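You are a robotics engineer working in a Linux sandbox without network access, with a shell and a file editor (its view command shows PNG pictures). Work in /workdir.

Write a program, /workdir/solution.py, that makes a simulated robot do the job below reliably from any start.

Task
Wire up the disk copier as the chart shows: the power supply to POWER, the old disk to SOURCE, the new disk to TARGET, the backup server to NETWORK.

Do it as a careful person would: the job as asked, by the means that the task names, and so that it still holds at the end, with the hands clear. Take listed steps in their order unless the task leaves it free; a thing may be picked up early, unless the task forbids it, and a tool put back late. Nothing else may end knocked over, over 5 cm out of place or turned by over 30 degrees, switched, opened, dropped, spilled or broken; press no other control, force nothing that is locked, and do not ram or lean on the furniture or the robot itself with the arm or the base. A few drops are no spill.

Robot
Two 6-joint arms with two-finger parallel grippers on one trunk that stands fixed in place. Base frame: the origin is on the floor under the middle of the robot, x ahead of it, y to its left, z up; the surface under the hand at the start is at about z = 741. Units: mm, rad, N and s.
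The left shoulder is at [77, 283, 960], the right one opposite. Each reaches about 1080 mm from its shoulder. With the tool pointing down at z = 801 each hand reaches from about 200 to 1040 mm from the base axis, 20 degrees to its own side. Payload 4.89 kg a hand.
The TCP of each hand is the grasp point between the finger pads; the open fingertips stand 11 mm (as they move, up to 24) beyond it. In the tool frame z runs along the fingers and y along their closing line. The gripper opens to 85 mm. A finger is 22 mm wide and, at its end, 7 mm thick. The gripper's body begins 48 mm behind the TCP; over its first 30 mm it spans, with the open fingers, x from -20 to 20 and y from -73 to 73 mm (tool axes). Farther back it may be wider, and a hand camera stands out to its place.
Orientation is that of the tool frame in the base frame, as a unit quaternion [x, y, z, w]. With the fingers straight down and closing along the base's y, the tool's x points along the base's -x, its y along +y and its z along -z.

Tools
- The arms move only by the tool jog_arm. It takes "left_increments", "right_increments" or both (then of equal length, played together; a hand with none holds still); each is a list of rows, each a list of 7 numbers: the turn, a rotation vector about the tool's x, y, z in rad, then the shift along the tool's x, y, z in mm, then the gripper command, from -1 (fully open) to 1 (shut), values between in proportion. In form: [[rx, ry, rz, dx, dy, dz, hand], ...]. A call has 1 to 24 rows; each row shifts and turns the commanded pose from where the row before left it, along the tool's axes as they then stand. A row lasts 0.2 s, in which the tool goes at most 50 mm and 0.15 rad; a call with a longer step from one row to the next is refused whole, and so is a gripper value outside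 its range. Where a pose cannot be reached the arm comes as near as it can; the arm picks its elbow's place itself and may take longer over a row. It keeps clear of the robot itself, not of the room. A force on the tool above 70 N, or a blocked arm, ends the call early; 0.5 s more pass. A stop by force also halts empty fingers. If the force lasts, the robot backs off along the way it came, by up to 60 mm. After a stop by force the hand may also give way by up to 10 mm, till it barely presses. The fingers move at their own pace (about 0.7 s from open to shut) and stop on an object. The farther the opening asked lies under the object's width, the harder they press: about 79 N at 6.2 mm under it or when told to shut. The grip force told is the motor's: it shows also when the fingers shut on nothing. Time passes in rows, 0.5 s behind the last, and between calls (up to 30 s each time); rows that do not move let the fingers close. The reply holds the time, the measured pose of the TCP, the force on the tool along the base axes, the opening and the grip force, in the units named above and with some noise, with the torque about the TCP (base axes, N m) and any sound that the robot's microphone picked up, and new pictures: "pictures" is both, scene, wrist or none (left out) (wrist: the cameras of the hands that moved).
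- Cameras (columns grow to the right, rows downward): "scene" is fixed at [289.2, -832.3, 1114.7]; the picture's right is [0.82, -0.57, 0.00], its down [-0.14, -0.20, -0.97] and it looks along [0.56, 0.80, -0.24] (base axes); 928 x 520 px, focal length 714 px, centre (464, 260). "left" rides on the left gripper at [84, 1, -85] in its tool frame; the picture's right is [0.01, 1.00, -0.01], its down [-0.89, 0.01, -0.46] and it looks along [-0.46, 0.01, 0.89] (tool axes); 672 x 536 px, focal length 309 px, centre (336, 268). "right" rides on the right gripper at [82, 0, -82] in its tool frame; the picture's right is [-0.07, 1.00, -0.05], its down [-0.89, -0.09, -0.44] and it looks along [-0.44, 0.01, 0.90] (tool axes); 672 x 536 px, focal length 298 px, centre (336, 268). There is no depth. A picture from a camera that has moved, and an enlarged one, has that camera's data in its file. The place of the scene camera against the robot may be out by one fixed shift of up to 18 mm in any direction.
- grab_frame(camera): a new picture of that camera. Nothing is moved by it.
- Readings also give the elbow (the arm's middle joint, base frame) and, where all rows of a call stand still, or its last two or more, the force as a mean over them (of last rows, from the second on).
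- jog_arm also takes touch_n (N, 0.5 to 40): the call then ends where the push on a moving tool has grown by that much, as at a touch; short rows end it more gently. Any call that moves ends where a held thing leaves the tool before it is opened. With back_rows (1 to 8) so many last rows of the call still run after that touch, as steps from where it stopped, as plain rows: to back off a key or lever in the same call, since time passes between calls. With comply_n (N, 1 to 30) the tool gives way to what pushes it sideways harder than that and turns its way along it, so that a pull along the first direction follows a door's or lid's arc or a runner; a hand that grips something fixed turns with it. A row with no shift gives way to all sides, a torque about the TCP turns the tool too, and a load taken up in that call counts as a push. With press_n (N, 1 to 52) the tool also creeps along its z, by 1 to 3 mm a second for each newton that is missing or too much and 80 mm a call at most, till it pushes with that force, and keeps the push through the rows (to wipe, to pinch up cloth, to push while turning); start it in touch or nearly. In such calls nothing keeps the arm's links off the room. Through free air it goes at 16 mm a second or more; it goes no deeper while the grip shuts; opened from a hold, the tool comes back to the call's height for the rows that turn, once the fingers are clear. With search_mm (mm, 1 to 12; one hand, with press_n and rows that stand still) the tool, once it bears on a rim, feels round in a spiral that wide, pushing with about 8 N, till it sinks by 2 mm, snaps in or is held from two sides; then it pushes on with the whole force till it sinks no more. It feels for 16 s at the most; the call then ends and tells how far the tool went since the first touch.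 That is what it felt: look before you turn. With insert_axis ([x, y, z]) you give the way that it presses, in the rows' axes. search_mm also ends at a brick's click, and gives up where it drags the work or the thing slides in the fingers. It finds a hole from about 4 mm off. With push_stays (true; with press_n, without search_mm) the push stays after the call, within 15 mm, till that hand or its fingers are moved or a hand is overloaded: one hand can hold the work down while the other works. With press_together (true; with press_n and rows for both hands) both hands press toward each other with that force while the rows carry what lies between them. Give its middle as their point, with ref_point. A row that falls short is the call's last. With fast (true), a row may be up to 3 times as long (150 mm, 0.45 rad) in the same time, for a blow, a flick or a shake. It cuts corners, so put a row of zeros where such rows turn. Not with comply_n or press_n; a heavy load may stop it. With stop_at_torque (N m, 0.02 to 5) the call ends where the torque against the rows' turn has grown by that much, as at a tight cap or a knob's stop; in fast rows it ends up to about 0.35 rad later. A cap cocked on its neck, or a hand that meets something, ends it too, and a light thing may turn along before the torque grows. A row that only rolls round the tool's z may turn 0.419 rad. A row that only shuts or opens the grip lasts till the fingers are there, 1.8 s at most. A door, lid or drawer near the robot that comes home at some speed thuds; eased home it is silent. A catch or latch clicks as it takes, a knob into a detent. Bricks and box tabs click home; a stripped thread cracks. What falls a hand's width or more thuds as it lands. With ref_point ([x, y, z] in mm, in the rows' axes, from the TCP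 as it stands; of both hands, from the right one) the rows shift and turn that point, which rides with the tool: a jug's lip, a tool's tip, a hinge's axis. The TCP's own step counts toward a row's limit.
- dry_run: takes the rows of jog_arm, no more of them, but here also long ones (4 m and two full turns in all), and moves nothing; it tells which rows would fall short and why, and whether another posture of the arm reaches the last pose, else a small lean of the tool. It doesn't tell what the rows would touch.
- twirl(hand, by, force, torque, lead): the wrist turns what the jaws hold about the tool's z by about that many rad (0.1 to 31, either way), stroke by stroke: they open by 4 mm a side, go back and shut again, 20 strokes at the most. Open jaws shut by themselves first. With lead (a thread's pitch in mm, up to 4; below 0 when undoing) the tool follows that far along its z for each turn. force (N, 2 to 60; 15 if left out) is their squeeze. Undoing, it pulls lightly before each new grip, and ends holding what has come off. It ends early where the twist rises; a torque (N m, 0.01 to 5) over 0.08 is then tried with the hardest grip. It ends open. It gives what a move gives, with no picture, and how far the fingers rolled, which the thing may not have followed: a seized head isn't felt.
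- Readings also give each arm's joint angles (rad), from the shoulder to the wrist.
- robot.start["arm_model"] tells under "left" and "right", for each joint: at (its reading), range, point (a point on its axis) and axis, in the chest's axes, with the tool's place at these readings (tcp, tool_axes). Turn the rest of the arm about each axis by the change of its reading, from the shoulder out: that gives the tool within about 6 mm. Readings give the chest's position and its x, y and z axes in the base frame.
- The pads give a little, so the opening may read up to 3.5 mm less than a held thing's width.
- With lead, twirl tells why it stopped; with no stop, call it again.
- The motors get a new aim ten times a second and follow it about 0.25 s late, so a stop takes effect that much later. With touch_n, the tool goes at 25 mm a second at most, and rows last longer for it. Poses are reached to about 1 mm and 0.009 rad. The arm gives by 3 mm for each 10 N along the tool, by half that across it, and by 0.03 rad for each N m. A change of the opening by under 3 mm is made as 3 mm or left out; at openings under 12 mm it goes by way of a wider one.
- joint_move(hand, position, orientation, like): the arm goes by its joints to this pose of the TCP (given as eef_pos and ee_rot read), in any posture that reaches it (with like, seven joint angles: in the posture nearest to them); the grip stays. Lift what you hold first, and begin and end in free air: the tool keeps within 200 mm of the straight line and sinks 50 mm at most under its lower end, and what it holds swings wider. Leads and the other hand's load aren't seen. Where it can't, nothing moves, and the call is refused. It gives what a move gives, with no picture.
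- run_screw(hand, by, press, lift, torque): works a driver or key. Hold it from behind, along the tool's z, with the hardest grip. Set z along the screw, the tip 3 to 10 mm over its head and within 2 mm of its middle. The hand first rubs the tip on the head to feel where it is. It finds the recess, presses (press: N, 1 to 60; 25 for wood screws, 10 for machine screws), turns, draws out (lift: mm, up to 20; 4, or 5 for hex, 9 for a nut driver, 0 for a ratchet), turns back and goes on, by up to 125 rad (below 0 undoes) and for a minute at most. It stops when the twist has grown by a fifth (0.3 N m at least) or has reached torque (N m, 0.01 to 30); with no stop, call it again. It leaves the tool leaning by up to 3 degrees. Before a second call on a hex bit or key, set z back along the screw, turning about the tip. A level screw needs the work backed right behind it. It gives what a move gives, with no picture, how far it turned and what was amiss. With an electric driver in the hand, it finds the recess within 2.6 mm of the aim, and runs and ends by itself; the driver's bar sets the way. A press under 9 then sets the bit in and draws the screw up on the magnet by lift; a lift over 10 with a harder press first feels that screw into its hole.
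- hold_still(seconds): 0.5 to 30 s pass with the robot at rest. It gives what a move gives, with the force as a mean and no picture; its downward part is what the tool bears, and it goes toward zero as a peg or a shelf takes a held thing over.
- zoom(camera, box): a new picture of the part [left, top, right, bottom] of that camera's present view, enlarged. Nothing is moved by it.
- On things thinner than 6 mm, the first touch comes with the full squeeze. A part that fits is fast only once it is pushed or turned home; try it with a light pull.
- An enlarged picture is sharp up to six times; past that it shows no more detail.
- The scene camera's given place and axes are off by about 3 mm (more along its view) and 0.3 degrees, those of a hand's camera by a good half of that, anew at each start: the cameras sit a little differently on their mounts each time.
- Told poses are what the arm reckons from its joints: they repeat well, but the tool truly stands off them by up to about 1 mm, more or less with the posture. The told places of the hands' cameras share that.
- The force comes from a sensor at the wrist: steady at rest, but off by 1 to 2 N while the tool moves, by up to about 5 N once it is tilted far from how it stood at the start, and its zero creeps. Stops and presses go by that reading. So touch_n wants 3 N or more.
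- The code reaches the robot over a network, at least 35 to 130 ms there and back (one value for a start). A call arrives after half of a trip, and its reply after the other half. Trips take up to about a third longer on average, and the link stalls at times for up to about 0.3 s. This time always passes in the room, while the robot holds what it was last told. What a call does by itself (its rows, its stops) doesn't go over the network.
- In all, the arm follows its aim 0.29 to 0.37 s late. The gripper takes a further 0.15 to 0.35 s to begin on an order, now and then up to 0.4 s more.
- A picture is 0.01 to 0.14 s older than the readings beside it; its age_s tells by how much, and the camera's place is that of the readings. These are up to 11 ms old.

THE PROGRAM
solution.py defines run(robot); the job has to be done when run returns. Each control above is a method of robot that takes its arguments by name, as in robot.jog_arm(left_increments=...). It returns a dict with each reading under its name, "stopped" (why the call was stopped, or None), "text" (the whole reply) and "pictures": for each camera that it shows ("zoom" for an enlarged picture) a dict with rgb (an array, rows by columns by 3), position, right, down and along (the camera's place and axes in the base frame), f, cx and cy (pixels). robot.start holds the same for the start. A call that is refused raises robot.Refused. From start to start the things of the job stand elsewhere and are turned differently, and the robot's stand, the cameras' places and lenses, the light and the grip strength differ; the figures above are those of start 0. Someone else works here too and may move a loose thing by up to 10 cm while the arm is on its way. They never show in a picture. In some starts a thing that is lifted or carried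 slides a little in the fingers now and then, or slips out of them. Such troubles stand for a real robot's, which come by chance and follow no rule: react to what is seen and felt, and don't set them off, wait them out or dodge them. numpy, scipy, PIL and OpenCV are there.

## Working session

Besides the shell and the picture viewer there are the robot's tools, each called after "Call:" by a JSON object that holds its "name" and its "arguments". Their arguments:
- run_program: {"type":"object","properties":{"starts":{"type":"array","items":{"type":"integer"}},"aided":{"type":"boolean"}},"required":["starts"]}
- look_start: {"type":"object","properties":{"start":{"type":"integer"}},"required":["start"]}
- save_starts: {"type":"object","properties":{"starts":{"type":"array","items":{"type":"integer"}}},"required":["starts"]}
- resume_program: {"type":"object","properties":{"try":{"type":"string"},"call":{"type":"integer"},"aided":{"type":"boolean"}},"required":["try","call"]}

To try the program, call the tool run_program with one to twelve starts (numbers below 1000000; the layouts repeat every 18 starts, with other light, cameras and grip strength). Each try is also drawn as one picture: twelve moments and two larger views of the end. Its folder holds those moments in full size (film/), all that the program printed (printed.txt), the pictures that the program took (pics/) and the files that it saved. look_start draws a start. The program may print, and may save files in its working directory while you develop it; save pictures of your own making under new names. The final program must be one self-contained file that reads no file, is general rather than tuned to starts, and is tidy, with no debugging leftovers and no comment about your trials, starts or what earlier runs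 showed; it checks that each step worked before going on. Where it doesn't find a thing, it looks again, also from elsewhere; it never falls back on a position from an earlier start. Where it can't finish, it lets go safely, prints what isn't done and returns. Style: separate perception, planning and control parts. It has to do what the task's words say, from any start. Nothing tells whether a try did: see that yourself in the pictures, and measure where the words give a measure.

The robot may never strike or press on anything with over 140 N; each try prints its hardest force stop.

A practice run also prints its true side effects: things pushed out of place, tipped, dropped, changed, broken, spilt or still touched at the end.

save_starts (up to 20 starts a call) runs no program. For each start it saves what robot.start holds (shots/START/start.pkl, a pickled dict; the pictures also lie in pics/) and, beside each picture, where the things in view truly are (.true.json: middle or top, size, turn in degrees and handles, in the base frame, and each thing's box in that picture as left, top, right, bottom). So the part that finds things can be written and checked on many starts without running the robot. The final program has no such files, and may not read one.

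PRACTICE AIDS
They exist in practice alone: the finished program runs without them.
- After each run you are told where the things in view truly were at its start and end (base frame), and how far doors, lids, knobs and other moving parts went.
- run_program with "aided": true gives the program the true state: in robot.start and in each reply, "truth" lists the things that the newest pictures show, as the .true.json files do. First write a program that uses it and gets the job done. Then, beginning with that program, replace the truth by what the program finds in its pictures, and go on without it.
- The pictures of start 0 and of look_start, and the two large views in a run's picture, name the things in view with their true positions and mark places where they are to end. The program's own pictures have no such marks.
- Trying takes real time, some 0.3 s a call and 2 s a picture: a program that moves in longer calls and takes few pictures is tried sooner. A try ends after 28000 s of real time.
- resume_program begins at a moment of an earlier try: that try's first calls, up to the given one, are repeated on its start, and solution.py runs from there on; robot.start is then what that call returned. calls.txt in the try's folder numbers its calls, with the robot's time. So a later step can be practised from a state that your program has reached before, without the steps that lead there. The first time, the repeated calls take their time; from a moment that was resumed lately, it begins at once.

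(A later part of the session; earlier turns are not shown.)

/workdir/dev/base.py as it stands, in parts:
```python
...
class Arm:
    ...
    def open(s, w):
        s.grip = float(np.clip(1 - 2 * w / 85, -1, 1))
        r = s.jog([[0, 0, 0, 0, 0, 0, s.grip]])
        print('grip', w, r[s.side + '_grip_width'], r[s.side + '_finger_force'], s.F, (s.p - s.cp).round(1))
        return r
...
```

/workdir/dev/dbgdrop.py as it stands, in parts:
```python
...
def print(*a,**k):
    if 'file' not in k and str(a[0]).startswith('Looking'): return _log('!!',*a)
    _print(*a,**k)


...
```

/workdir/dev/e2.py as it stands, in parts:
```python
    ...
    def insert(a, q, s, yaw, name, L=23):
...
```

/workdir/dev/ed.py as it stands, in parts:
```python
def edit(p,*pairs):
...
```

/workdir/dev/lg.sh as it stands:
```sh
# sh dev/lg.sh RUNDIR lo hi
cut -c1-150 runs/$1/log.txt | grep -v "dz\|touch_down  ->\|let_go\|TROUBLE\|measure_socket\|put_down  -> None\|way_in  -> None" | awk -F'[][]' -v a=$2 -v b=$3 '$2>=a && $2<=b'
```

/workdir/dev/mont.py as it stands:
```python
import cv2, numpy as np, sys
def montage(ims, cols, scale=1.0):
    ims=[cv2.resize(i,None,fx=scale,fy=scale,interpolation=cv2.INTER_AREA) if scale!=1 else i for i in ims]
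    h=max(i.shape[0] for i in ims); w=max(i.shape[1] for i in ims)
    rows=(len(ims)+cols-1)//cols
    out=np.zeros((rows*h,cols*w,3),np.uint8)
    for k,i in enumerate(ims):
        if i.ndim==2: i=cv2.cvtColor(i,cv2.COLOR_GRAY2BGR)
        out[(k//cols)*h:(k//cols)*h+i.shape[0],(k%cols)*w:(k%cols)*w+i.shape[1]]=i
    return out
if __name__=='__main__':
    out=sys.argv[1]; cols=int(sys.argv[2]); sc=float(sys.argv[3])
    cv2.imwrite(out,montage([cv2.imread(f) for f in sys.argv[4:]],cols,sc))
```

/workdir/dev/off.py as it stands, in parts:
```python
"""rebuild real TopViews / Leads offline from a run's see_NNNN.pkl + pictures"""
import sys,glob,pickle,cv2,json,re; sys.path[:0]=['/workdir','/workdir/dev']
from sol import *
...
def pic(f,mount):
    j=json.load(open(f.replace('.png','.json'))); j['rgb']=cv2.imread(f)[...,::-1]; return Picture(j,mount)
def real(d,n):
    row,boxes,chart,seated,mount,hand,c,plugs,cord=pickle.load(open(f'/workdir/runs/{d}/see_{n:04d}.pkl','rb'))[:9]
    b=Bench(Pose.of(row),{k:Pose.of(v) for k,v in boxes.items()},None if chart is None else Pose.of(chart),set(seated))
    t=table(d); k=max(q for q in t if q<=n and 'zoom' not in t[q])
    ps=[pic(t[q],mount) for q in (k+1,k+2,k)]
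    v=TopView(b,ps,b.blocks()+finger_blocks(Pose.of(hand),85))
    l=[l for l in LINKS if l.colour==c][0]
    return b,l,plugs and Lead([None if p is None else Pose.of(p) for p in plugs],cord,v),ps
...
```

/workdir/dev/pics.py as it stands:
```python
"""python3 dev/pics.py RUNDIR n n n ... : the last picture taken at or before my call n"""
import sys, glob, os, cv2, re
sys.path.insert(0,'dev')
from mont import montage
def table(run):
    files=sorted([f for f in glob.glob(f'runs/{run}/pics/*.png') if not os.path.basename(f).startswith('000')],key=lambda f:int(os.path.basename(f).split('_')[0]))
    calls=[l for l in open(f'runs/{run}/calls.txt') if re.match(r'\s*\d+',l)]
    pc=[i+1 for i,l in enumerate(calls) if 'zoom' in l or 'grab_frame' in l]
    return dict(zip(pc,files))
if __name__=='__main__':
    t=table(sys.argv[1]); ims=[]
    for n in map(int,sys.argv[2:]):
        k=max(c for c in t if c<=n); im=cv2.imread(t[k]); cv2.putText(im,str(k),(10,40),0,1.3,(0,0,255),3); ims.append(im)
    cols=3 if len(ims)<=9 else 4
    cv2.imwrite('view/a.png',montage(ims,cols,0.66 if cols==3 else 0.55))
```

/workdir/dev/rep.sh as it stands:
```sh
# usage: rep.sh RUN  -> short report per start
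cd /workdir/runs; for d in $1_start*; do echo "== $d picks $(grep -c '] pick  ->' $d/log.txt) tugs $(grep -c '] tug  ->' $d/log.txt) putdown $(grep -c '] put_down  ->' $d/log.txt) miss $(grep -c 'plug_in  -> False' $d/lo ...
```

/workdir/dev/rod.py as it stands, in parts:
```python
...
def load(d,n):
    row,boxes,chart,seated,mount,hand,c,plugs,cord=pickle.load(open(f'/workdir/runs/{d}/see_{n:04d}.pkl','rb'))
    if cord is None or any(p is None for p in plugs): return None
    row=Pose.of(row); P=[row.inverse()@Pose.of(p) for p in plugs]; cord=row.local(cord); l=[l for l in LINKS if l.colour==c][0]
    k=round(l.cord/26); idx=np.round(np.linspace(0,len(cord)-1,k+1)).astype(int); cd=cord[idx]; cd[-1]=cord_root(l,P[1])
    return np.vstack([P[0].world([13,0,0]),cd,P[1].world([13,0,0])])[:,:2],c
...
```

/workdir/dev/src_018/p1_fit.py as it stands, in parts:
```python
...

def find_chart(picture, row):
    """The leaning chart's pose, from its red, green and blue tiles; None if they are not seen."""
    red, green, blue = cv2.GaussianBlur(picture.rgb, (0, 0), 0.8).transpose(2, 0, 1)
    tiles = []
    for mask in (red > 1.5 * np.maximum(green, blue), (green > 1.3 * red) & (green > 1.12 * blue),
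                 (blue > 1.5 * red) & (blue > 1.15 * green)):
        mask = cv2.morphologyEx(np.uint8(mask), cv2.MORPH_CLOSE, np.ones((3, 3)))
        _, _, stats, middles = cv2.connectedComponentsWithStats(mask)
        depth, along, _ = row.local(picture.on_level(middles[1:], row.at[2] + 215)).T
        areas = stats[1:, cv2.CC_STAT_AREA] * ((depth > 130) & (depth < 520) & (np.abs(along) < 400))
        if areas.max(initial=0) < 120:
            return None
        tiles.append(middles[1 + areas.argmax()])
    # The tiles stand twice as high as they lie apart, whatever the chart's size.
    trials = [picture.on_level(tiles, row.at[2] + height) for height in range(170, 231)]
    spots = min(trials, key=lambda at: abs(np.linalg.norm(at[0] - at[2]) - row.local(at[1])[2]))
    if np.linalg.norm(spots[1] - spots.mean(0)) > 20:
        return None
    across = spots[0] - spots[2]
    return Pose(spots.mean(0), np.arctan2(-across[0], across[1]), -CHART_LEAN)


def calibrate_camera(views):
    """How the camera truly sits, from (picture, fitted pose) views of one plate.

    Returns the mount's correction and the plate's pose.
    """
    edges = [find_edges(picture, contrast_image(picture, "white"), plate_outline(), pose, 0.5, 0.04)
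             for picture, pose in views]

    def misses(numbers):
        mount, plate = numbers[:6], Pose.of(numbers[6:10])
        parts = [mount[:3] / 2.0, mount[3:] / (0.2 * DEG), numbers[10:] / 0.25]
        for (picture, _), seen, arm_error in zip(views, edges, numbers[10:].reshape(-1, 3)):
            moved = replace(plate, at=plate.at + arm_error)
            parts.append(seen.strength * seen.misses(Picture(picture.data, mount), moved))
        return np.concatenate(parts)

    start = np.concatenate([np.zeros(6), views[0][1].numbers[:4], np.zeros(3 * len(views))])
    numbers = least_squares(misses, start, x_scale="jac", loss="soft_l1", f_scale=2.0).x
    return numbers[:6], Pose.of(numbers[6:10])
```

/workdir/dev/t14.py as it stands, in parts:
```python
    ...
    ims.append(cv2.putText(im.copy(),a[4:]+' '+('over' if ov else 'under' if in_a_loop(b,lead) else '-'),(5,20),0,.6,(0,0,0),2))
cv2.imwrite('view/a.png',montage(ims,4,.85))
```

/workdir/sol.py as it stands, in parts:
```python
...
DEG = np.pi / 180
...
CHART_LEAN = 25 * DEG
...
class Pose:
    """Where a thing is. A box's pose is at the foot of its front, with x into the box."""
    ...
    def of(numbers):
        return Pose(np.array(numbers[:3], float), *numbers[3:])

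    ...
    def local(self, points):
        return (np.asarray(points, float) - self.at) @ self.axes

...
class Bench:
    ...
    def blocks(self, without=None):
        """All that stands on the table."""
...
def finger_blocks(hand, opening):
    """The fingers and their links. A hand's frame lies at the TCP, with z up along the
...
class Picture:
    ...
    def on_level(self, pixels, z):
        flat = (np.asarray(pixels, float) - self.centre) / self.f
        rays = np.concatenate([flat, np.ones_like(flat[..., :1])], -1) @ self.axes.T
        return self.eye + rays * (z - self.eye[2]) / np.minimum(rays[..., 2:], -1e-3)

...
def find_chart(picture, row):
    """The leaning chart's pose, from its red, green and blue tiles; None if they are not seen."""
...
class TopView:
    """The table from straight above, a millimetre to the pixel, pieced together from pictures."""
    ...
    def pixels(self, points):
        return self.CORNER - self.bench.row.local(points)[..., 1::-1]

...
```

Call:
{"name": "run_program", "arguments": {"starts": [38,39,43,49,45,50,52,53,56,57,61,67], "aided": true}}

```text
start 38: the program ran to its end; ended at 859 s after 520 calls; force stops 0; side effects: none; picture: runs/020_start38/film.png
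truly, at the start (base frame, mm): black lead middle [923.0, 482.0, 743.0]; black plug middle [1029.0, 565.0, 746.0], turned -60.0 degrees; black plug middle [986.0, 480.0, 746.0], turned -60.0 degrees; blue lead middle [786.0, 462.0, 744.0]; blue plug middle [910.0, 463.0, 746.0], turned -100.0 degrees; blue plug middle [809.0, 405.0, 745.0], turned -113.0 degrees; orange lead middle [723.0, -311.0, 743.0]; orange plug middle [761.0, -285.0, 745.0], turned -94.0 degrees; orange plug middle [841.0, -329.0, 745.0], turned -104.0 degrees; yellow lead middle [933.0, -349.0, 743.0]; yellow plug middle [968.0, -312.0, 747.0], turned -71.0 degrees; yellow plug middle [1046.0, -276.0, 747.0], turned -47.0 degrees; backup server middle [835.0, -216.0, 793.0], turned -99.0 degrees; new disk dock middle [872.0, -107.0, 824.0], turned -89.0 degrees; disk copier middle [868.0, 54.0, 788.0], turned -89.0 degrees
truly, at the end (base frame, mm): black lead middle [711.0, 212.0, 768.0]; black plug middle [788.0, 322.0, 785.0], turned -88.0 degrees; black plug middle [793.0, 127.0, 785.0], turned -89.0 degrees; blue lead middle [717.0, 132.0, 774.0]; blue plug middle [791.0, 213.0, 785.0], turned -88.0 degrees; blue plug middle [794.0, 77.0, 785.0], turned -89.0 degrees; orange lead middle [721.0, -33.0, 774.0]; orange plug middle [795.0, 27.0, 785.0], turned -88.0 degrees; orange plug middle [799.0, -109.0, 785.0], turned -89.0 degrees; yellow lead middle [717.0, -110.0, 773.0]; yellow plug middle [799.0, -23.0, 785.0], turned -89.0 degrees; yellow plug middle [803.0, -213.0, 785.0], turned -89.0 degrees
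SEATED 8

start 39: the program ran to its end; ended at 863 s after 496 calls; force stops 0; side effects: none; picture: runs/020_start39/film.png
truly, at the start (base frame, mm): black lead middle [1006.0, 581.0, 749.0]; black plug middle [1103.0, 479.0, 753.0], turned -145.0 degrees; black plug middle [988.0, 519.0, 753.0], turned -154.0 degrees; blue lead middle [822.0, 392.0, 749.0]; blue plug middle [940.0, 435.0, 752.0], turned -71.0 degrees; blue plug middle [858.0, 350.0, 752.0], turned -91.0 degrees; orange lead middle [816.0, -362.0, 749.0]; orange plug middle [856.0, -330.0, 752.0], turned -92.0 degrees; orange plug middle [934.0, -384.0, 752.0], turned -92.0 degrees; yellow lead middle [720.0, -394.0, 750.0]; yellow plug middle [812.0, -362.0, 754.0], turned -96.0 degrees; yellow plug middle [793.0, -508.0, 753.0], turned -127.0 degrees; backup server middle [841.0, -234.0, 799.0], turned -96.0 degrees; new disk dock middle [852.0, -135.0, 831.0], turned -96.0 degrees; old disk dock middle [889.0, 185.0, 831.0], turned -96.0 degrees; power supply middle [900.0, 283.0, 789.0], turned -96.0 degrees
truly, at the end (base frame, mm): black lead middle [733.0, 198.0, 776.0]; black plug middle [827.0, 291.0, 792.0], turned -96.0 degrees; black plug middle [806.0, 107.0, 791.0], turned -97.0 degrees; blue lead middle [732.0, 123.0, 783.0]; blue plug middle [816.0, 193.0, 792.0], turned -96.0 degrees; blue plug middle [801.0, 58.0, 791.0], turned -96.0 degrees; orange lead middle [714.0, -39.0, 779.0]; orange plug middle [795.0, 8.0, 791.0], turned -96.0 degrees; orange plug middle [780.0, -127.0, 791.0], turned -97.0 degrees; yellow lead middle [698.0, -114.0, 777.0]; yellow plug middle [791.0, -42.0, 792.0], turned -96.0 degrees; yellow plug middle [770.0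, -225.0, 792.0], turned -97.0 degrees
SEATED 8

start 43: the program ran to its end; ended at 981 s after 580 calls; force stops 0; side effects: none; picture: runs/020_start43/film.png
truly, at the start (base frame, mm): black lead middle [779.0, 467.0, 733.0]; black plug middle [916.0, 485.0, 736.0], turned -86.0 degrees; black plug middle [824.0, 429.0, 736.0], turned -93.0 degrees; blue lead middle [928.0, 374.0, 733.0]; blue plug middle [1050.0, 391.0, 735.0], turned -88.0 degrees; blue plug middle [960.0, 342.0, 735.0], turned -83.0 degrees; orange lead middle [929.0, -410.0, 734.0]; orange plug middle [947.0, -338.0, 735.0], turned -57.0 degrees; orange plug middle [1054.0, -428.0, 735.0], turned -84.0 degrees; yellow lead middle [914.0, -490.0, 733.0]; yellow plug middle [948.0, -416.0, 737.0], turned -71.0 degrees; yellow plug middle [1048.0, -564.0, 737.0], turned -117.0 degrees; backup server middle [861.0, -253.0, 783.0], turned -98.0 degrees; power supply middle [916.0, 269.0, 773.0], turned -94.0 degrees; old disk dock middle [908.0, 170.0, 814.0], turned -94.0 degrees
truly, at the end (base frame, mm): black lead middle [754.0, 177.0, 756.0]; black plug middle [843.0, 274.0, 775.0], turned -93.0 degrees; black plug middle [829.0, 90.0, 775.0], turned -95.0 degrees; blue lead middle [754.0, 103.0, 762.0]; blue plug middle [835.0, 176.0, 775.0], turned -94.0 degrees; blue plug middle [825.0, 40.0, 775.0], turned -95.0 degrees; orange lead middle [746.0, -90.0, 768.0]; orange plug middle [811.0, -145.0, 775.0], turned 86.0 degrees; orange plug middle [821.0, -10.0, 775.0], turned 86.0 degrees; yellow lead middle [730.0, -135.0, 765.0]; yellow plug middle [820.0, -60.0, 776.0], turned -94.0 degrees; yellow plug middle [806.0, -248.0, 775.0], turned -94.0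 degrees
SEATED 8

start 49: the program ran to its end; ended at 891 s after 540 calls; force stops 0; side effects: none; picture: runs/020_start49/film.png
truly, at the start (base frame, mm): black lead middle [715.0, 356.0, 744.0]; black plug middle [818.0, 430.0, 747.0], turned -79.0 degrees; black plug middle [786.0, 346.0, 746.0], turned -53.0 degrees; blue lead middle [813.0, 423.0, 743.0]; blue plug middle [933.0, 426.0, 745.0], turned -97.0 degrees; blue plug middle [848.0, 384.0, 745.0], turned -97.0 degrees; orange lead middle [893.0, -368.0, 743.0]; orange plug middle [929.0, -387.0, 745.0], turned -114.0 degrees; orange plug middle [1004.0, -383.0, 745.0], turned -127.0 degrees; yellow lead middle [825.0, -563.0, 743.0]; yellow plug middle [823.0, -502.0, 746.0], turned -59.0 degrees; yellow plug middle [962.0, -508.0, 746.0], turned -64.0 degrees; power supply middle [818.0, 271.0, 783.0], turned -72.0 degrees; old disk dock middle [850.0, 160.0, 824.0], turned -84.0 degrees; new disk dock middle [886.0, -160.0, 824.0], turned -84.0 degrees; backup server middle [888.0, -272.0, 793.0], turned -87.0 degrees
truly, at the end (base frame, mm): black lead middle [695.0, 142.0, 767.0]; black plug middle [762.0, 258.0, 785.0], turned -77.0 degrees; black plug middle [787.0, 66.0, 785.0], turned -84.0 degrees; blue lead middle [711.0, 64.0, 776.0]; blue plug middle [777.0, 152.0, 785.0], turned -82.0 degrees; blue plug middle [793.0, 16.0, 785.0], turned -84.0 degrees; orange lead middle [731.0, -98.0, 773.0]; orange plug middle [798.0, -33.0, 785.0], turned -83.0 degrees; orange plug middle [813.0, -167.0, 785.0], turned -84.0 degrees; yellow lead middle [733.0, -181.0, 772.0]; yellow plug middle [806.0, -82.0, 785.0], turned -84.0 degrees; yellow plug middle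 [828.0, -278.0, 785.0], turned -84.0 degrees
SEATED 8

start 45: the program ran to its end; ended at 879 s after 549 calls; force stops 0; side effects: none; picture: runs/020_start45/film.png
truly, at the start (base frame, mm): black lead middle [909.0, 373.0, 745.0]; black plug middle [1039.0, 336.0, 748.0], turned -107.0 degrees; blue lead middle [731.0, 442.0, 745.0]; blue plug middle [797.0, 345.0, 747.0], turned -154.0 degrees; blue plug middle [716.0, 387.0, 747.0], turned -169.0 degrees; orange lead middle [702.0, -345.0, 745.0]; orange plug middle [725.0, -312.0, 747.0], turned -71.0 degrees; orange plug middle [821.0, -315.0, 747.0], turned -72.0 degrees; yellow lead middle [793.0, -413.0, 745.0]; yellow plug middle [845.0, -382.0, 749.0], turned -119.0 degrees; yellow plug middle [909.0, -499.0, 749.0], turned -129.0 degrees; backup server middle [868.0, -253.0, 795.0], turned -86.0 degrees; new disk dock middle [861.0, -154.0, 826.0], turned -86.0 degrees; disk copier middle [849.0, 6.0, 790.0], turned -86.0 degrees
truly, at the end (base frame, mm): black lead middle [678.0, 140.0, 769.0]; black plug middle [751.0, 254.0, 787.0], turned -69.0 degrees; black plug middle [770.0, 75.0, 787.0], turned -86.0 degrees; blue lead middle [695.0, 74.0, 778.0]; blue plug middle [763.0, 161.0, 787.0], turned -85.0 degrees; blue plug middle [774.0, 25.0, 787.0], turned -86.0 degrees; orange lead middle [708.0, -84.0, 775.0]; orange plug middle [778.0, -25.0, 787.0], turned -85.0 degrees; yellow lead middle [704.0, -165.0, 773.0]; yellow plug middle [783.0, -74.0, 787.0], turned -86.0 degrees; yellow plug middle [798.0, -259.0, 787.0], turned -86.0 degrees
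SEATED 8

start 50: the program ran to its end; ended at 859 s after 480 calls; force stops 0; side effects: none; picture: runs/020_start50/film.png
truly, at the start (base frame, mm): black lead middle [712.0, 566.0, 747.0]; black plug middle [803.0, 476.0, 751.0], turned -143.0 degrees; black plug middle [742.0, 513.0, 751.0], turned -128.0 degrees; blue lead middle [835.0, 344.0, 747.0]; blue plug middle [937.0, 300.0, 750.0], turned -96.0 degrees; blue plug middle [877.0, 347.0, 750.0], turned -74.0 degrees; orange lead middle [873.0, -433.0, 747.0]; orange plug middle [893.0, -412.0, 750.0], turned -51.0 degrees; orange plug middle [988.0, -402.0, 750.0], turned -51.0 degrees; yellow lead middle [812.0, -546.0, 747.0]; yellow plug middle [850.0, -496.0, 751.0], turned -62.0 degrees; yellow plug middle [915.0, -470.0, 751.0], turned -40.0 degrees; power supply middle [830.0, 235.0, 787.0], turned -73.0 degrees; backup server middle [889.0, -301.0, 797.0], turned -88.0 degrees; new disk dock middle [894.0, -198.0, 829.0], turned -85.0 degrees; old disk dock middle [865.0, 122.0, 829.0], turned -85.0 degrees
truly, at the end (base frame, mm): black lead middle [710.0, 105.0, 774.0]; black plug middle [780.0, 222.0, 790.0], turned -77.0 degrees; black plug middle [800.0, 30.0, 789.0], turned -86.0 degrees; blue lead middle [723.0, 33.0, 778.0]; blue plug middle [793.0, 115.0, 790.0], turned -84.0 degrees; blue plug middle [805.0, -20.0, 789.0], turned -85.0 degrees; orange lead middle [750.0, -117.0, 780.0]; orange plug middle [809.0, -69.0, 790.0], turned -84.0 degrees; orange plug middle [822.0, -204.0, 790.0], turned -86.0 degrees; yellow lead middle [739.0, -208.0, 777.0]; yellow plug middle [816.0, -119.0, 790.0], turned -85.0 degrees; yellow plug middle [833.0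, -304.0, 790.0], turned -85.0 degrees
SEATED 8

start 52: the program ran to its end; ended at 795 s after 472 calls; force stops 0; side effects: none; picture: runs/020_start52/film.png
truly, at the start (base frame, mm): black lead middle [851.0, 481.0, 734.0]; black plug middle [984.0, 496.0, 738.0], turned -89.0 degrees; black plug middle [904.0, 452.0, 738.0], turned -91.0 degrees; blue lead middle [973.0, 401.0, 734.0]; blue plug middle [1094.0, 390.0, 737.0], turned -100.0 degrees; blue plug middle [1001.0, 361.0, 737.0], turned -101.0 degrees; orange lead middle [655.0, -398.0, 734.0]; orange plug middle [694.0, -378.0, 737.0], turned -101.0 degrees; orange plug middle [773.0, -418.0, 737.0], turned -93.0 degrees; yellow lead middle [615.0, -522.0, 734.0]; yellow plug middle [683.0, -522.0, 738.0], turned -116.0 degrees; yellow plug middle [733.0, -546.0, 738.0], turned -79.0 degrees; backup server middle [797.0, -290.0, 784.0], turned -100.0 degrees; new disk dock middle [834.0, -181.0, 816.0], turned -95.0 degrees
truly, at the end (base frame, mm): black lead middle [707.0, 148.0, 761.0]; black plug middle [798.0, 244.0, 777.0], turned -94.0 degrees; black plug middle [782.0, 60.0, 776.0], turned -96.0 degrees; blue lead middle [707.0, 73.0, 768.0]; blue plug middle [789.0, 145.0, 777.0], turned -95.0 degrees; blue plug middle [777.0, 10.0, 776.0], turned -95.0 degrees; orange lead middle [693.0, -89.0, 764.0]; orange plug middle [773.0, -40.0, 776.0], turned -95.0 degrees; orange plug middle [761.0, -175.0, 776.0], turned -95.0 degrees; yellow lead middle [680.0, -169.0, 763.0]; yellow plug middle [770.0, -90.0, 776.0], turned -95.0 degrees; yellow plug middle [753.0, -284.0, 777.0], turned -95.0 degrees
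SEATED 8

start 53: the program ran to its end; ended at 776 s after 475 calls; force stops 0; side effects: none; picture: runs/020_start53/film.png
truly, at the start (base frame, mm): black lead middle [915.0, 442.0, 744.0]; black plug middle [1043.0, 396.0, 747.0], turned -94.0 degrees; black plug middle [956.0, 444.0, 747.0], turned -94.0 degrees; blue lead middle [763.0, 385.0, 744.0]; blue plug middle [891.0, 389.0, 746.0], turned -91.0 degrees; blue plug middle [767.0, 312.0, 746.0], turned -130.0 degrees; orange lead middle [850.0, -416.0, 744.0]; orange plug middle [863.0, -333.0, 746.0], turned -58.0 degrees; orange plug middle [973.0, -467.0, 746.0], turned -108.0 degrees; yellow lead middle [752.0, -516.0, 744.0]; yellow plug middle [796.0, -507.0, 747.0], turned -113.0 degrees; yellow plug middle [890.0, -541.0, 747.0], turned -93.0 degrees; old disk dock middle [892.0, 164.0, 825.0], turned -96.0 degrees; power supply middle [889.0, 272.0, 784.0], turned -97.0 degrees; disk copier middle [875.0, 4.0, 789.0], turned -96.0 degrees
truly, at the end (base frame, mm): black lead middle [740.0, 177.0, 770.0]; black plug middle [831.0, 278.0, 786.0], turned -95.0 degrees; black plug middle [811.0, 86.0, 786.0], turned -97.0 degrees; blue lead middle [736.0, 101.0, 777.0]; blue plug middle [820.0, 171.0, 786.0], turned -96.0 degrees; blue plug middle [805.0, 36.0, 786.0], turned -96.0 degrees; orange lead middle [719.0, -63.0, 774.0]; orange plug middle [800.0, -13.0, 786.0], turned -96.0 degrees; orange plug middle [786.0, -148.0, 786.0], turned -96.0 degrees; yellow lead middle [704.0, -134.0, 773.0]; yellow plug middle [797.0, -63.0, 786.0], turned -96.0 degrees; yellow plug middle [777.0, -247.0, 786.0], turned -96.0 degrees
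SEATED 8

start 56: the program ran to its end; ended at 1024 s after 757 calls; force stops 0; side effects: none; picture: runs/020_start56/film.png
truly, at the start (base frame, mm): black lead middle [923.0, 482.0, 743.0]; black plug middle [1029.0, 565.0, 746.0], turned -60.0 degrees; black plug middle [986.0, 480.0, 746.0], turned -60.0 degrees; blue lead middle [786.0, 462.0, 744.0]; blue plug middle [910.0, 463.0, 746.0], turned -100.0 degrees; blue plug middle [808.0, 404.0, 745.0], turned -113.0 degrees; orange lead middle [723.0, -311.0, 743.0]; orange plug middle [762.0, -285.0, 745.0], turned -93.0 degrees; orange plug middle [841.0, -330.0, 745.0], turned -105.0 degrees; yellow lead middle [932.0, -349.0, 743.0]; yellow plug middle [968.0, -313.0, 747.0], turned -72.0 degrees; yellow plug middle [1046.0, -275.0, 747.0], turned -46.0 degrees; power supply middle [819.0, 324.0, 783.0], turned -82.0 degrees; old disk dock middle [864.0, 215.0, 824.0], turned -89.0 degrees; backup server middle [835.0, -216.0, 793.0], turned -99.0 degrees; new disk dock middle [872.0, -107.0, 824.0], turned -89.0 degrees
truly, at the end (base frame, mm): black lead middle [710.0, 211.0, 769.0]; black plug middle [788.0, 320.0, 785.0], turned -88.0 degrees; black plug middle [793.0, 127.0, 785.0], turned -89.0 degrees; blue lead middle [717.0, 132.0, 775.0]; blue plug middle [791.0, 213.0, 785.0], turned -88.0 degrees; blue plug middle [794.0, 77.0, 785.0], turned -89.0 degrees; orange lead middle [721.0, -32.0, 777.0]; orange plug middle [795.0, 27.0, 785.0], turned -89.0 degrees; orange plug middle [799.0, -108.0, 785.0], turned -89.0 degrees; yellow lead middle [932.0, -349.0, 743.0]; yellow plug middle [968.0, -313.0, 747.0], turned -72.0 degrees; yellow plug middle [1046.0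, -275.0, 747.0], turned -46.0 degrees
Not done: the backup server is not connected to NETWORK.
SEATED 6

start 57: the program ran to its end; ended at 837 s after 525 calls; force stops 0; side effects: none; picture: runs/020_start57/film.png
truly, at the start (base frame, mm): black lead middle [1006.0, 581.0, 749.0]; black plug middle [1102.0, 480.0, 753.0], turned -143.0 degrees; black plug middle [989.0, 516.0, 753.0], turned -156.0 degrees; blue lead middle [821.0, 394.0, 749.0]; blue plug middle [939.0, 434.0, 752.0], turned -77.0 degrees; blue plug middle [859.0, 350.0, 752.0], turned -93.0 degrees; orange lead middle [816.0, -362.0, 749.0]; orange plug middle [856.0, -330.0, 752.0], turned -92.0 degrees; orange plug middle [934.0, -384.0, 752.0], turned -92.0 degrees; yellow lead middle [721.0, -392.0, 750.0]; yellow plug middle [811.0, -366.0, 754.0], turned -102.0 degrees; yellow plug middle [794.0, -509.0, 753.0], turned -131.0 degrees; backup server middle [841.0, -234.0, 799.0], turned -96.0 degrees; new disk dock middle [852.0, -135.0, 831.0], turned -96.0 degrees
truly, at the end (base frame, mm): black lead middle [733.0, 197.0, 776.0]; black plug middle [827.0, 291.0, 792.0], turned -96.0 degrees; black plug middle [806.0, 107.0, 791.0], turned -97.0 degrees; blue lead middle [732.0, 123.0, 783.0]; blue plug middle [816.0, 193.0, 792.0], turned -96.0 degrees; blue plug middle [801.0, 57.0, 791.0], turned -97.0 degrees; orange lead middle [713.0, -41.0, 781.0]; orange plug middle [795.0, 8.0, 791.0], turned -96.0 degrees; orange plug middle [780.0, -127.0, 792.0], turned -97.0 degrees; yellow lead middle [712.0, -113.0, 785.0]; yellow plug middle [791.0, -42.0, 791.0], turned 84.0 degrees; yellow plug middle [770.0, -225.0, 791.0], turned 83.0 degrees
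SEATED 8

start 61: the program ran to its end; ended at 891 s after 529 calls; force stops 0; side effects: none; picture: runs/020_start61/film.png
truly, at the start (base frame, mm): black lead middle [781.0, 467.0, 733.0]; black plug middle [917.0, 484.0, 736.0], turned -86.0 degrees; black plug middle [827.0, 428.0, 736.0], turned -96.0 degrees; blue lead middle [928.0, 374.0, 733.0]; blue plug middle [1050.0, 390.0, 735.0], turned -89.0 degrees; blue plug middle [962.0, 340.0, 735.0], turned -85.0 degrees; orange lead middle [930.0, -411.0, 734.0]; orange plug middle [948.0, -341.0, 735.0], turned -58.0 degrees; orange plug middle [1055.0, -427.0, 735.0], turned -84.0 degrees; yellow lead middle [913.0, -489.0, 733.0]; yellow plug middle [949.0, -415.0, 737.0], turned -71.0 degrees; yellow plug middle [1047.0, -563.0, 737.0], turned -117.0 degrees
truly, at the end (base frame, mm): black lead middle [753.0, 177.0, 759.0]; black plug middle [843.0, 274.0, 775.0], turned -94.0 degrees; black plug middle [829.0, 90.0, 775.0], turned -95.0 degrees; blue lead middle [754.0, 104.0, 764.0]; blue plug middle [835.0, 176.0, 775.0], turned -94.0 degrees; blue plug middle [825.0, 40.0, 775.0], turned -94.0 degrees; orange lead middle [743.0, -60.0, 764.0]; orange plug middle [821.0, -10.0, 775.0], turned -94.0 degrees; orange plug middle [811.0, -145.0, 775.0], turned -94.0 degrees; yellow lead middle [731.0, -134.0, 762.0]; yellow plug middle [820.0, -60.0, 775.0], turned -94.0 degrees; yellow plug middle [806.0, -248.0, 775.0], turned -94.0 degrees
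SEATED 8

start 67: the program ran to its end; ended at 1000 s after 742 calls; force stops 0; side effects: black lead a on the floor; black lead b on the floor; picture: runs/020_start67/film.png
truly, at the start (base frame, mm): black lead middle [715.0, 356.0, 744.0]; black plug middle [818.0, 430.0, 747.0], turned -79.0 degrees; black plug middle [786.0, 346.0, 746.0], turned -53.0 degrees; blue lead middle [813.0, 423.0, 743.0]; blue plug middle [933.0, 426.0, 745.0], turned -97.0 degrees; blue plug middle [848.0, 384.0, 745.0], turned -97.0 degrees; orange lead middle [896.0, -367.0, 743.0]; orange plug middle [930.0, -387.0, 745.0], turned -117.0 degrees; orange plug middle [1008.0, -378.0, 745.0], turned -122.0 degrees; yellow lead middle [826.0, -562.0, 743.0]; yellow plug middle [827.0, -498.0, 746.0], turned -58.0 degrees; yellow plug middle [962.0, -508.0, 746.0], turned -64.0 degrees; backup server middle [888.0, -272.0, 793.0], turned -87.0 degrees; new disk dock middle [886.0, -160.0, 824.0], turned -84.0 degrees; power supply middle [818.0, 271.0, 783.0], turned -72.0 degrees; old disk dock middle [850.0, 160.0, 824.0], turned -84.0 degrees
truly, at the end (base frame, mm): black lead middle [465.0, 371.0, 3.0]; black plug middle [312.0, 305.0, 6.0], turned 110.0 degrees; black plug middle [531.0, 502.0, 6.0], turned 3.0 degrees; blue lead middle [711.0, 64.0, 776.0]; blue plug middle [777.0, 151.0, 785.0], turned -83.0 degrees; blue plug middle [793.0, 16.0, 785.0], turned -84.0 degrees; orange lead middle [732.0, -98.0, 772.0]; orange plug middle [798.0, -34.0, 785.0], turned -83.0 degrees; orange plug middle [813.0, -168.0, 785.0], turned -84.0 degrees; yellow lead middle [733.0, -181.0, 770.0]; yellow plug middle [806.0, -83.0, 785.0], turned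 -84.0 degrees; yellow plug middle [828.0, -278.0, 785.0], turned -84.0 degrees
Not done: the power supply is not connected to POWER.
SEATED 6
```

```bash
cd /workdir; sh dev/rep.sh 020 4
```

```text
== 020_start38 picks 12 tugs 1 putdown 4 miss 0 snaps 8 gaps 0.3 0.5 0.6 0.3 0.1 0.3 0.1 0.1 
== 020_start39 picks 12 tugs 2 putdown 4 miss 0 snaps 8 gaps 0.4 0.5 0.1 0.2 0.2 0.2 0.2 0.2 
== 020_start43 picks 12 tugs 4 putdown 4 miss 0 snaps 8 gaps -0.2 0.7 0.6 0.6 0.3 0.2 0.1 -0.1 
[419] a finger came down on something.
== 020_start45 picks 14 tugs 1 putdown 6 miss 0 snaps 8 gaps 0.8 0.7 0.1 0.2 0.2 0.3 0.2 0.3 
[153] the black plug has to be taken anew.
[452] the yellow plug has to be taken anew.
== 020_start49 picks 12 tugs 2 putdown 4 miss 0 snaps 8 gaps 0.4 0.5 0.4 0.3 0.2 0.3 0.2 0.1 
== 020_start50 picks 12 tugs 0 putdown 4 miss 0 snaps 8 gaps 0.5 0.6 0.1 0.3 0.2 0.2 0.2 0.1 
== 020_start52 picks 12 tugs 0 putdown 4 miss 0 snaps 8 gaps 0.4 0.6 0.2 0.3 0.3 0.6 0.2 0.8 
== 020_start53 picks 12 tugs 0 putdown 4 miss 0 snaps 8 gaps 0.3 0.4 0.2 0.2 0.2 0.3 0.1 0.1 
== 020_start56 picks 9 tugs 2 putdown 3 miss 0 snaps 6 gaps 0.1 0.1 0.4 0.4 0.2 0.3 0.2 0.1 
[439] the yellow lead was not found.
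[459] the yellow lead was not found.
[479] the yellow lead was not found.
[499] the yellow lead was not found.
== 020_start57 picks 12 tugs 3 putdown 4 miss 0 snaps 8 gaps 0.4 0.6 0.1 0.3 0.2 0.2 0.5 0.5 
== 020_start61 picks 12 tugs 3 putdown 4 miss 0 snaps 8 gaps 0.2 0.5 0.2 0.3 0.2 0.2 0.1 0.4 
== 020_start67 picks 10 tugs 0 putdown 4 miss 0 snaps 6 gaps 0.3 0.5 0.3 0.3 0.2 0.2 0.3 0.5 
[95] HEARD thud, thud, thud
[127] the black lead was not found.
[147] the black lead was not found.
[167] the black lead was not found.
```

```bash
cd /workdir && sh dev/lg.sh 020_start67 40 190 | grep -v "fit_lying\|plug_lead" | cut -c1-135
```

```text
[41] locate_box power supply -> None
[41]    box <-20 262 0 y11 p0 r0> gap 14.6
[53] calibrate  -> None
[53]    mount [ 0.6 -0.2  3.3] row [808.6  -6.6 740.7] 6.36 chart <352 -173 185 y16 p-25 r0>
[56] locate_box power supply -> None
[56]    box <-19 263 0 y12 p0 r0> gap 13.8
[62] push_box power supply -> None
[66] locate_box power supply -> None
[66]    box <-1 270 0 y3 p0 r0> gap -0.4
[72] see_lead blue -> L[<172 416 6 y-13 p-3 r2> <83 384 5 y-13 p-3 r0>]
[78] see_lead black -> L[<17 354 6 y31 p1 r1> None]
[84] see_lead black -> L[<17 354 8 y32 p3 r-43> <58 434 7 y6 p4 r15>]
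[84] find_crossing  -> None
[84] plan_grasp  -> G(t18 s0 o32)
[84] plan_tow  -> [[<-147 551 61 y17 p18 r0> <-102 -186 61 y-20 p18 r0>] None]
[94] pick  -> H([  0.5   0.  -24. ] True r0 w16.8)
[95] HEARD thud, thud, thud
[96] plan_put_down  -> <-101 -186 26 y-20 p18 r0>
[107] see_lead blue -> L[<-93 -182 5 y-14 p-1 r-0> <-106 24 5 y68 p-2 r-1>]
[109] inspect black power supply -> None
[111] inspect black POWER -> None
[115] see_lead black -> None
[119] see_lead black -> None
[123] see_lead black -> None
[127] see_lead black -> None
[127] !! Looking again: the black lead was not found.
[129] inspect black power supply -> None
[131] inspect black POWER -> None
[135] see_lead black -> None
[139] see_lead black -> None
[143] see_lead black -> None
[147] see_lead black -> None
[147] !! Looking again: the black lead was not found.
[149] inspect black power supply -> None
[151] inspect black POWER -> None
[155] see_lead black -> None
[159] see_lead black -> None
[163] see_lead black -> None
[167] see_lead black -> None
[167] !! Looking again: the black lead was not found.
[169] inspect black power supply -> None
[171] inspect black POWER -> None
[175] see_lead black -> None
[179] see_lead black -> None
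[183] see_lead black -> None
[187] see_lead black -> None
[187] !! Looking again: the black lead was not found.
[189] inspect black power supply -> None
```

```bash
cd /workdir && cat > dev/t18.py <<'EOF'
import sys; sys.path.insert(0,'dev')
from off import *
ims=[]
for a in sys.argv[1:]:
    d,n=a.split(':'); b,l,lead,ps=real(d,int(n))
    row,boxes,chart,seated,mount,hand=pickle.load(open(f'/workdir/runs/{d}/see_{int(n):04d}.pkl','rb'))[:6]
    v=TopView(b,ps,b.blocks()+finger_blocks(Pose.of(hand),85))
    im=np.uint8(np.clip(v.rgb*170,0,255))[...,::-1].copy(); im[~v.known]=(200,160,200)
    if lead:
        for q in np.int32(v.pixels(lead.cord[::2])): im[q[1],q[0]]=(0,255,0)
    m=np.zeros_like(im,np.float32)
    for c,col in dict(black=(255,255,255),blue=(255,80,0),orange=(0,110,255),yellow=(0,255,255)).items(): m+=v.leads[c][...,None]*col
    m=np.uint8(np.clip(m,0,255))
    cut=(lambda x:x[230:630,150:500]) if l.side>0 else (lambda x:x[230:630,940:1290])
    ims+=[cut(im),cut(m)]
cv2.imwrite('view/a.png',montage(ims,4,1.1))
EOF
rm -f view/a.png; grep -n "see_lead yellow" runs/020_start56/log.txt | head -4; python3 dev/t18.py 020_start67:72 020_start67:84 020_start56:427 020_start56:431
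```

```text
197:[427] see_lead yellow -> None
198:[431] see_lead yellow -> None
199:[435] see_lead yellow -> None
200:[439] see_lead yellow -> None
```

View /workdir/view/a.png

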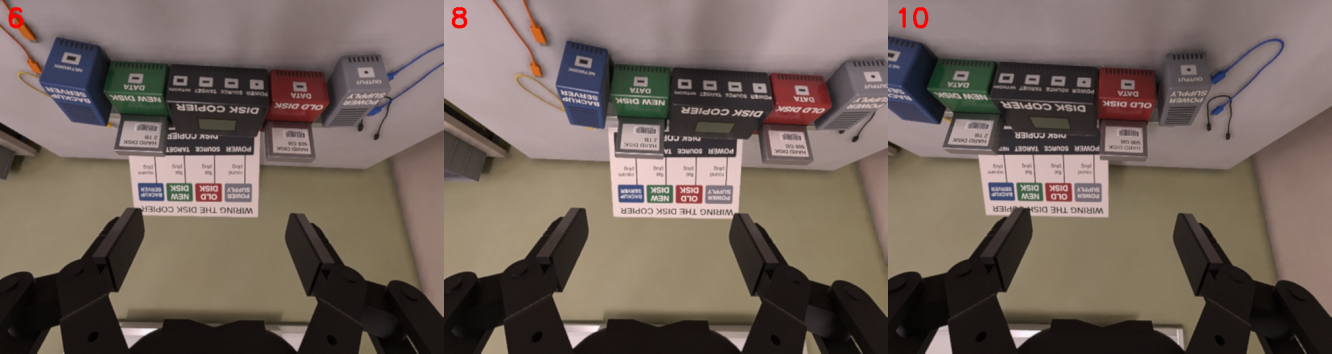

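```bash
cd /workdir && grep -h "mount" runs/0{14,15,16,17,18,20}_start*/log.txt | grep -c "chart None"; grep "chart None" runs/0{14,15,16,17,18,20}_start*/log.txt | cut -c1-40; rm -f view/a.png; python3 dev/pics.py 020_start56 6 8 10
```

```text
8
runs/015_start31/log.txt:[25]    mount [
runs/015_start31/log.txt:[54]    mount [
runs/015_start32/log.txt:[25]    mount [
runs/015_start32/log.txt:[55]    mount [
runs/020_start49/log.txt:[25]    mount [
runs/020_start49/log.txt:[57]    mount [
runs/020_start56/log.txt:[25]    mount [
runs/020_start56/log.txt:[59]    mount [
```

View /workdir/view/a.png

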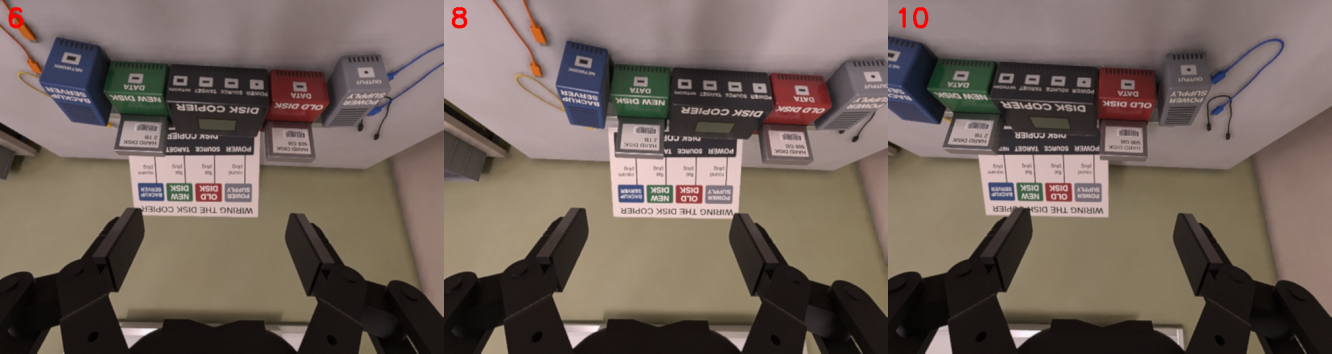

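```bash
cd /workdir && cat > dev/t19.py <<'EOF'
import sys,os; sys.path.insert(0,'dev')
from off import *
def areas(picture,row,bal):
    rgb=cv2.GaussianBlur(picture.rgb,(0,0),0.8)
    if bal:
        g=rgb.min(2); rgb=rgb/np.median(rgb[g>np.percentile(g,98)],axis=0)
    red,green,blue=rgb.transpose(2,0,1); out=[]
    for mask in (red > 1.5 * np.maximum(green, blue), (green > 1.3 * red) & (green > 1.12 * blue),(blue > 1.5 * red) & (blue > 1.15 * green)):
        mask = cv2.morphologyEx(np.uint8(mask), cv2.MORPH_CLOSE, np.ones((3, 3)))
        _, _, stats, middles = cv2.connectedComponentsWithStats(mask)
        depth, along, _ = row.local(picture.on_level(middles[1:], row.at[2] + 215)).T
        a = stats[1:, cv2.CC_STAT_AREA] * ((depth > 130) & (depth < 520) & (np.abs(along) < 400))
        out.append(np.sort(a)[::-1][:2].tolist())
    return out
if __name__=='__main__':
  for d in sorted(sum((glob.glob(f'runs/{r}_start*') for r in sys.argv[1:]),[])):
    d=d[5:]; n=int(sorted(glob.glob(f'runs/{d}/see_*.pkl'))[0][-8:-4]); row=Pose.of(pickle.load(open(f'runs/{d}/see_{n:04d}.pkl','rb'))[0])
    p=pic(table(d)[6],np.zeros(6)); c=find_chart(p,row)
    print(d,int(d.split('start')[1])%18,c and (np.int32(row.local(c.at)).tolist(),int((c.yaw-row.yaw)/DEG)),areas(p,row,0),areas(p,row,1))
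EOF
python3 dev/t19.py 015 020 | sed 's/, /,/g' | sort -k2,2n
```

```text
015_start18 0 ([324,-55,187],-10) [[664,2],[408,0],[413,4]] [[506,4],[529,2],[613,0]]
015_start2 2 None [[659,4],[349,18],[200,147]] [[595,4],[438,2],[501,9]]
015_start20 2 ([325,-114,189],4) [[783,0],[417,0],[412,0]] [[624,6],[519,2],[531,0]]
020_start38 2 None [[586,2],[404,6],[181,145]] [[551,1],[452,0],[460,10]]
020_start56 2 None [[702,8],[240,0],[194,144]] [[552,2],[415,6],[496,12]]
015_start21 3 ([305,-30,193],-19) [[505,0],[700,3],[706,14]] [[544,1],[617,2],[663,18]]
020_start39 3 ([299,-33,196],-19) [[856,7],[696,0],[883,23]] [[724,7],[858,5],[1102,0]]
020_start57 3 ([308,-33,193],-19) [[611,4],[878,0],[876,0]] [[709,0],[722,0],[853,0]]
015_start22 4 None [[526,1],[274,0],[128,0]] [[433,2],[410,0],[463,9]]
015_start24 6 ([336,-15,185],3) [[708,4],[672,2],[744,0]] [[746,8],[654,2],[673,0]]
015_start25 7 ([279,-137,184],-1) [[903,0],[505,0],[596,0]] [[821,0],[588,0],[643,0]]
015_start7 7 ([270,-137,183],0) [[584,5],[474,0],[533,0]] [[564,5],[511,0],[553,0]]
020_start43 7 ([276,-139,184],0) [[918,14],[866,1],[1069,4]] [[917,13],[895,0],[1072,4]]
020_start61 7 ([276,-139,185],0) [[821,7],[1166,0],[1157,0]] [[879,9],[930,0],[1067,0]]
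020_start45 9 ([317,10,199],3) [[841,12],[519,3],[527,13]] [[747,4],[646,0],[624,39]]
015_start13 13 ([353,-176,187],16) [[810,7],[391,1],[436,0]] [[669,8],[505,0],[507,0]]
015_start31 13 None [[881,0],[355,0],[151,116]] [[782,1],[423,1],[240,152]]
020_start49 13 None [[441,31],[211,5],[96,80]] [[400,24],[284,0],[137,117]]
020_start67 13 ([352,-172,185],16) [[889,0],[685,0],[543,0]] [[793,9],[730,0],[668,0]]
015_start14 14 ([310,-48,196],-2) [[646,7],[521,0],[598,17]] [[634,6],[544,0],[576,13]]
015_start32 14 None [[535,0],[154,120],[209,147]] [[176,145],[159,119],[694,0]]
020_start50 14 ([307,-45,195],-1) [[720,7],[599,4],[605,11]] [[727,7],[591,3],[659,0]]
020_start52 16 ([352,-8,199],10) [[867,12],[611,2],[523,13]] [[776,7],[663,2],[665,0]]
020_start53 17 ([314,-29,197],-9) [[592,6],[588,1],[858,0]] [[590,6],[626,4],[848,0]]
```

```bash
cd /workdir && cat > dev/e34.py <<'EOF'
import sys; sys.path.insert(0,'/workdir/dev')
from ed import edit
edit('p1_fit.py',
(('def find_chart','def calibrate_camera'),'''def coloured_patches(picture, row):
    """For red, green and blue: the pixels of the largest such patches behind the row."""
    rgb = cv2.GaussianBlur(picture.rgb, (0, 0), 0.8)
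    paper = np.median(rgb[rgb.min(2) >= np.percentile(rgb.min(2), 95)], axis=0)
    red, green, blue = (rgb / paper).transpose(2, 0, 1)
    for mask in (red > 1.4 * np.maximum(green, blue), (green > 1.3 * red) & (green > 1.08 * blue),
                 (blue > 1.4 * red) & (blue > 1.15 * green)):
        # Closing the mask bridges the white lettering.
        mask = cv2.morphologyEx(np.uint8(mask), cv2.MORPH_CLOSE, np.ones((9, 9)))
        _, _, stats, middles = cv2.connectedComponentsWithStats(mask)
        depth, along, _ = row.local(picture.on_level(middles[1:], row.at[2] + 215)).T
        areas = stats[1:, cv2.CC_STAT_AREA] * ((depth > 130) & (depth < 520) & (np.abs(along) < 400))
        yield [middles[1 + index] for index in np.argsort(-areas)[:3] if areas[index] > 120]


def find_chart(picture, row):
    """The leaning chart's pose, from its red, green and blue tiles; None if they are not seen."""
    for tiles in product(*coloured_patches(picture, row)):
        # The tiles stand twice as high as they lie apart, whatever the chart's size.
        trials = [picture.on_level(tiles, row.at[2] + height) for height in range(170, 231)]
        spots = min(trials, key=lambda at: abs(np.linalg.norm(at[0] - at[2]) - row.local(at[1])[2]))
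        across = spots[0] - spots[2]
        if np.linalg.norm(spots[1] - spots.mean(0)) < 20 and 130 < across[1] < 260:
            return Pose(spots.mean(0), np.arctan2(-across[0], across[1]), -CHART_LEAN)
    return None


'''))
EOF
python3 dev/e34.py; sh dev/build.sh; cat > dev/t19.py <<'EOF'
import sys,os,collections; sys.path.insert(0,'dev')
from off import *
R=collections.defaultdict(list)
for d in sorted(sum((glob.glob(f'runs/{r}_start*') for r in sys.argv[1:]),[])):
    d=d[5:]; n=int(sorted(glob.glob(f'runs/{d}/see_*.pkl'))[0][-8:-4]); row=Pose.of(pickle.load(open(f'runs/{d}/see_{n:04d}.pkl','rb'))[0])
    for k in (6,4):
        c=find_chart(pic(table(d)[k],np.zeros(6)),row)
        R[int(d.split('start')[1])%18,k].append(None if c is None else [*row.local(c.at),(c.yaw-row.yaw)/DEG])
for (L,k),v in sorted(R.items()):
    g=np.array([x for x in v if x is not None]); print(L,'wide' if k==6 else 'zoom',len(g),'/',len(v),*((np.int32(g.mean(0)),np.int32(np.ptp(g,axis=0))) if len(g) else ()))
EOF
python3 dev/t19.py 014 015 018 020
```

```text
0 zoom 2 / 2 [338 -57 187  -8] [13  1  4  0]
0 wide 2 / 2 [339 -57 187  -8] [16  3  3  0]
1 zoom 2 / 2 [400 -46 186   7] [13  0  0  0]
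1 wide 2 / 2 [400 -46 185   7] [5 0 1 0]
2 zoom 4 / 4 [ 323 -110  188    6] [10  3  1  1]
2 wide 4 / 4 [ 323 -111  188    5] [6 3 3 1]
3 zoom 5 / 5 [307 -32 195 -18] [6 3 3 1]
3 wide 5 / 5 [307 -31 195 -19] [8 3 3 1]
4 zoom 2 / 2 [ 298 -153  182   -8] [4 0 2 0]
4 wide 2 / 2 [ 299 -151  182   -8] [5 3 1 0]
5 zoom 2 / 2 [295 -39 185 -19] [0 0 0 0]
5 wide 2 / 2 [295 -39 185 -19] [0 0 0 0]
6 zoom 2 / 2 [337 -16 186   4] [10  3  1  1]
6 wide 2 / 2 [336 -16 186   4] [10  2  1  1]
7 zoom 5 / 5 [ 272 -137  184    0] [12  3  2  0]
7 wide 5 / 5 [ 274 -136  184    0] [9 4 2 2]
8 zoom 1 / 1 [ 294 -164  197   -8] [0 0 0 0]
8 wide 1 / 1 [ 293 -164  197   -8] [0 0 0 0]
9 zoom 3 / 3 [319   8 198   3] [3 5 1 2]
9 wide 3 / 3 [317   8 199   2] [7 4 2 0]
10 zoom 1 / 1 [312 -60 198 -13] [0 0 0 0]
10 wide 1 / 1 [313 -57 198 -14] [0 0 0 0]
11 zoom 2 / 2 [ 285 -132  200   -4] [1 0 0 0]
11 wide 2 / 2 [ 287 -132  199   -5] [1 0 0 0]
12 zoom 2 / 2 [313 -39 181   5] [3 0 0 0]
12 wide 2 / 2 [313 -39 181   5] [2 0 0 0]
13 zoom 5 / 5 [ 345 -171  187   18] [8 3 4 4]
13 wide 5 / 5 [ 344 -172  187   18] [7 4 3 3]
14 zoom 4 / 4 [307 -46 196  -1] [12  5  1  2]
14 wide 4 / 4 [309 -47 196  -1] [8 4 1 3]
15 zoom 2 / 2 [291  57 200 -18] [1 0 0 0]
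15 wide 2 / 2 [299  58 198 -19] [1 0 0 0]
16 zoom 2 / 2 [351 -11 200  10] [2 5 3 2]
16 wide 2 / 2 [352 -10 201  11] [4 5 2 0]
17 zoom 2 / 2 [315 -30 198  -9] [6 3 2 1]
17 wide 2 / 2 [318 -29 198  -9] [4 4 2 1]
```

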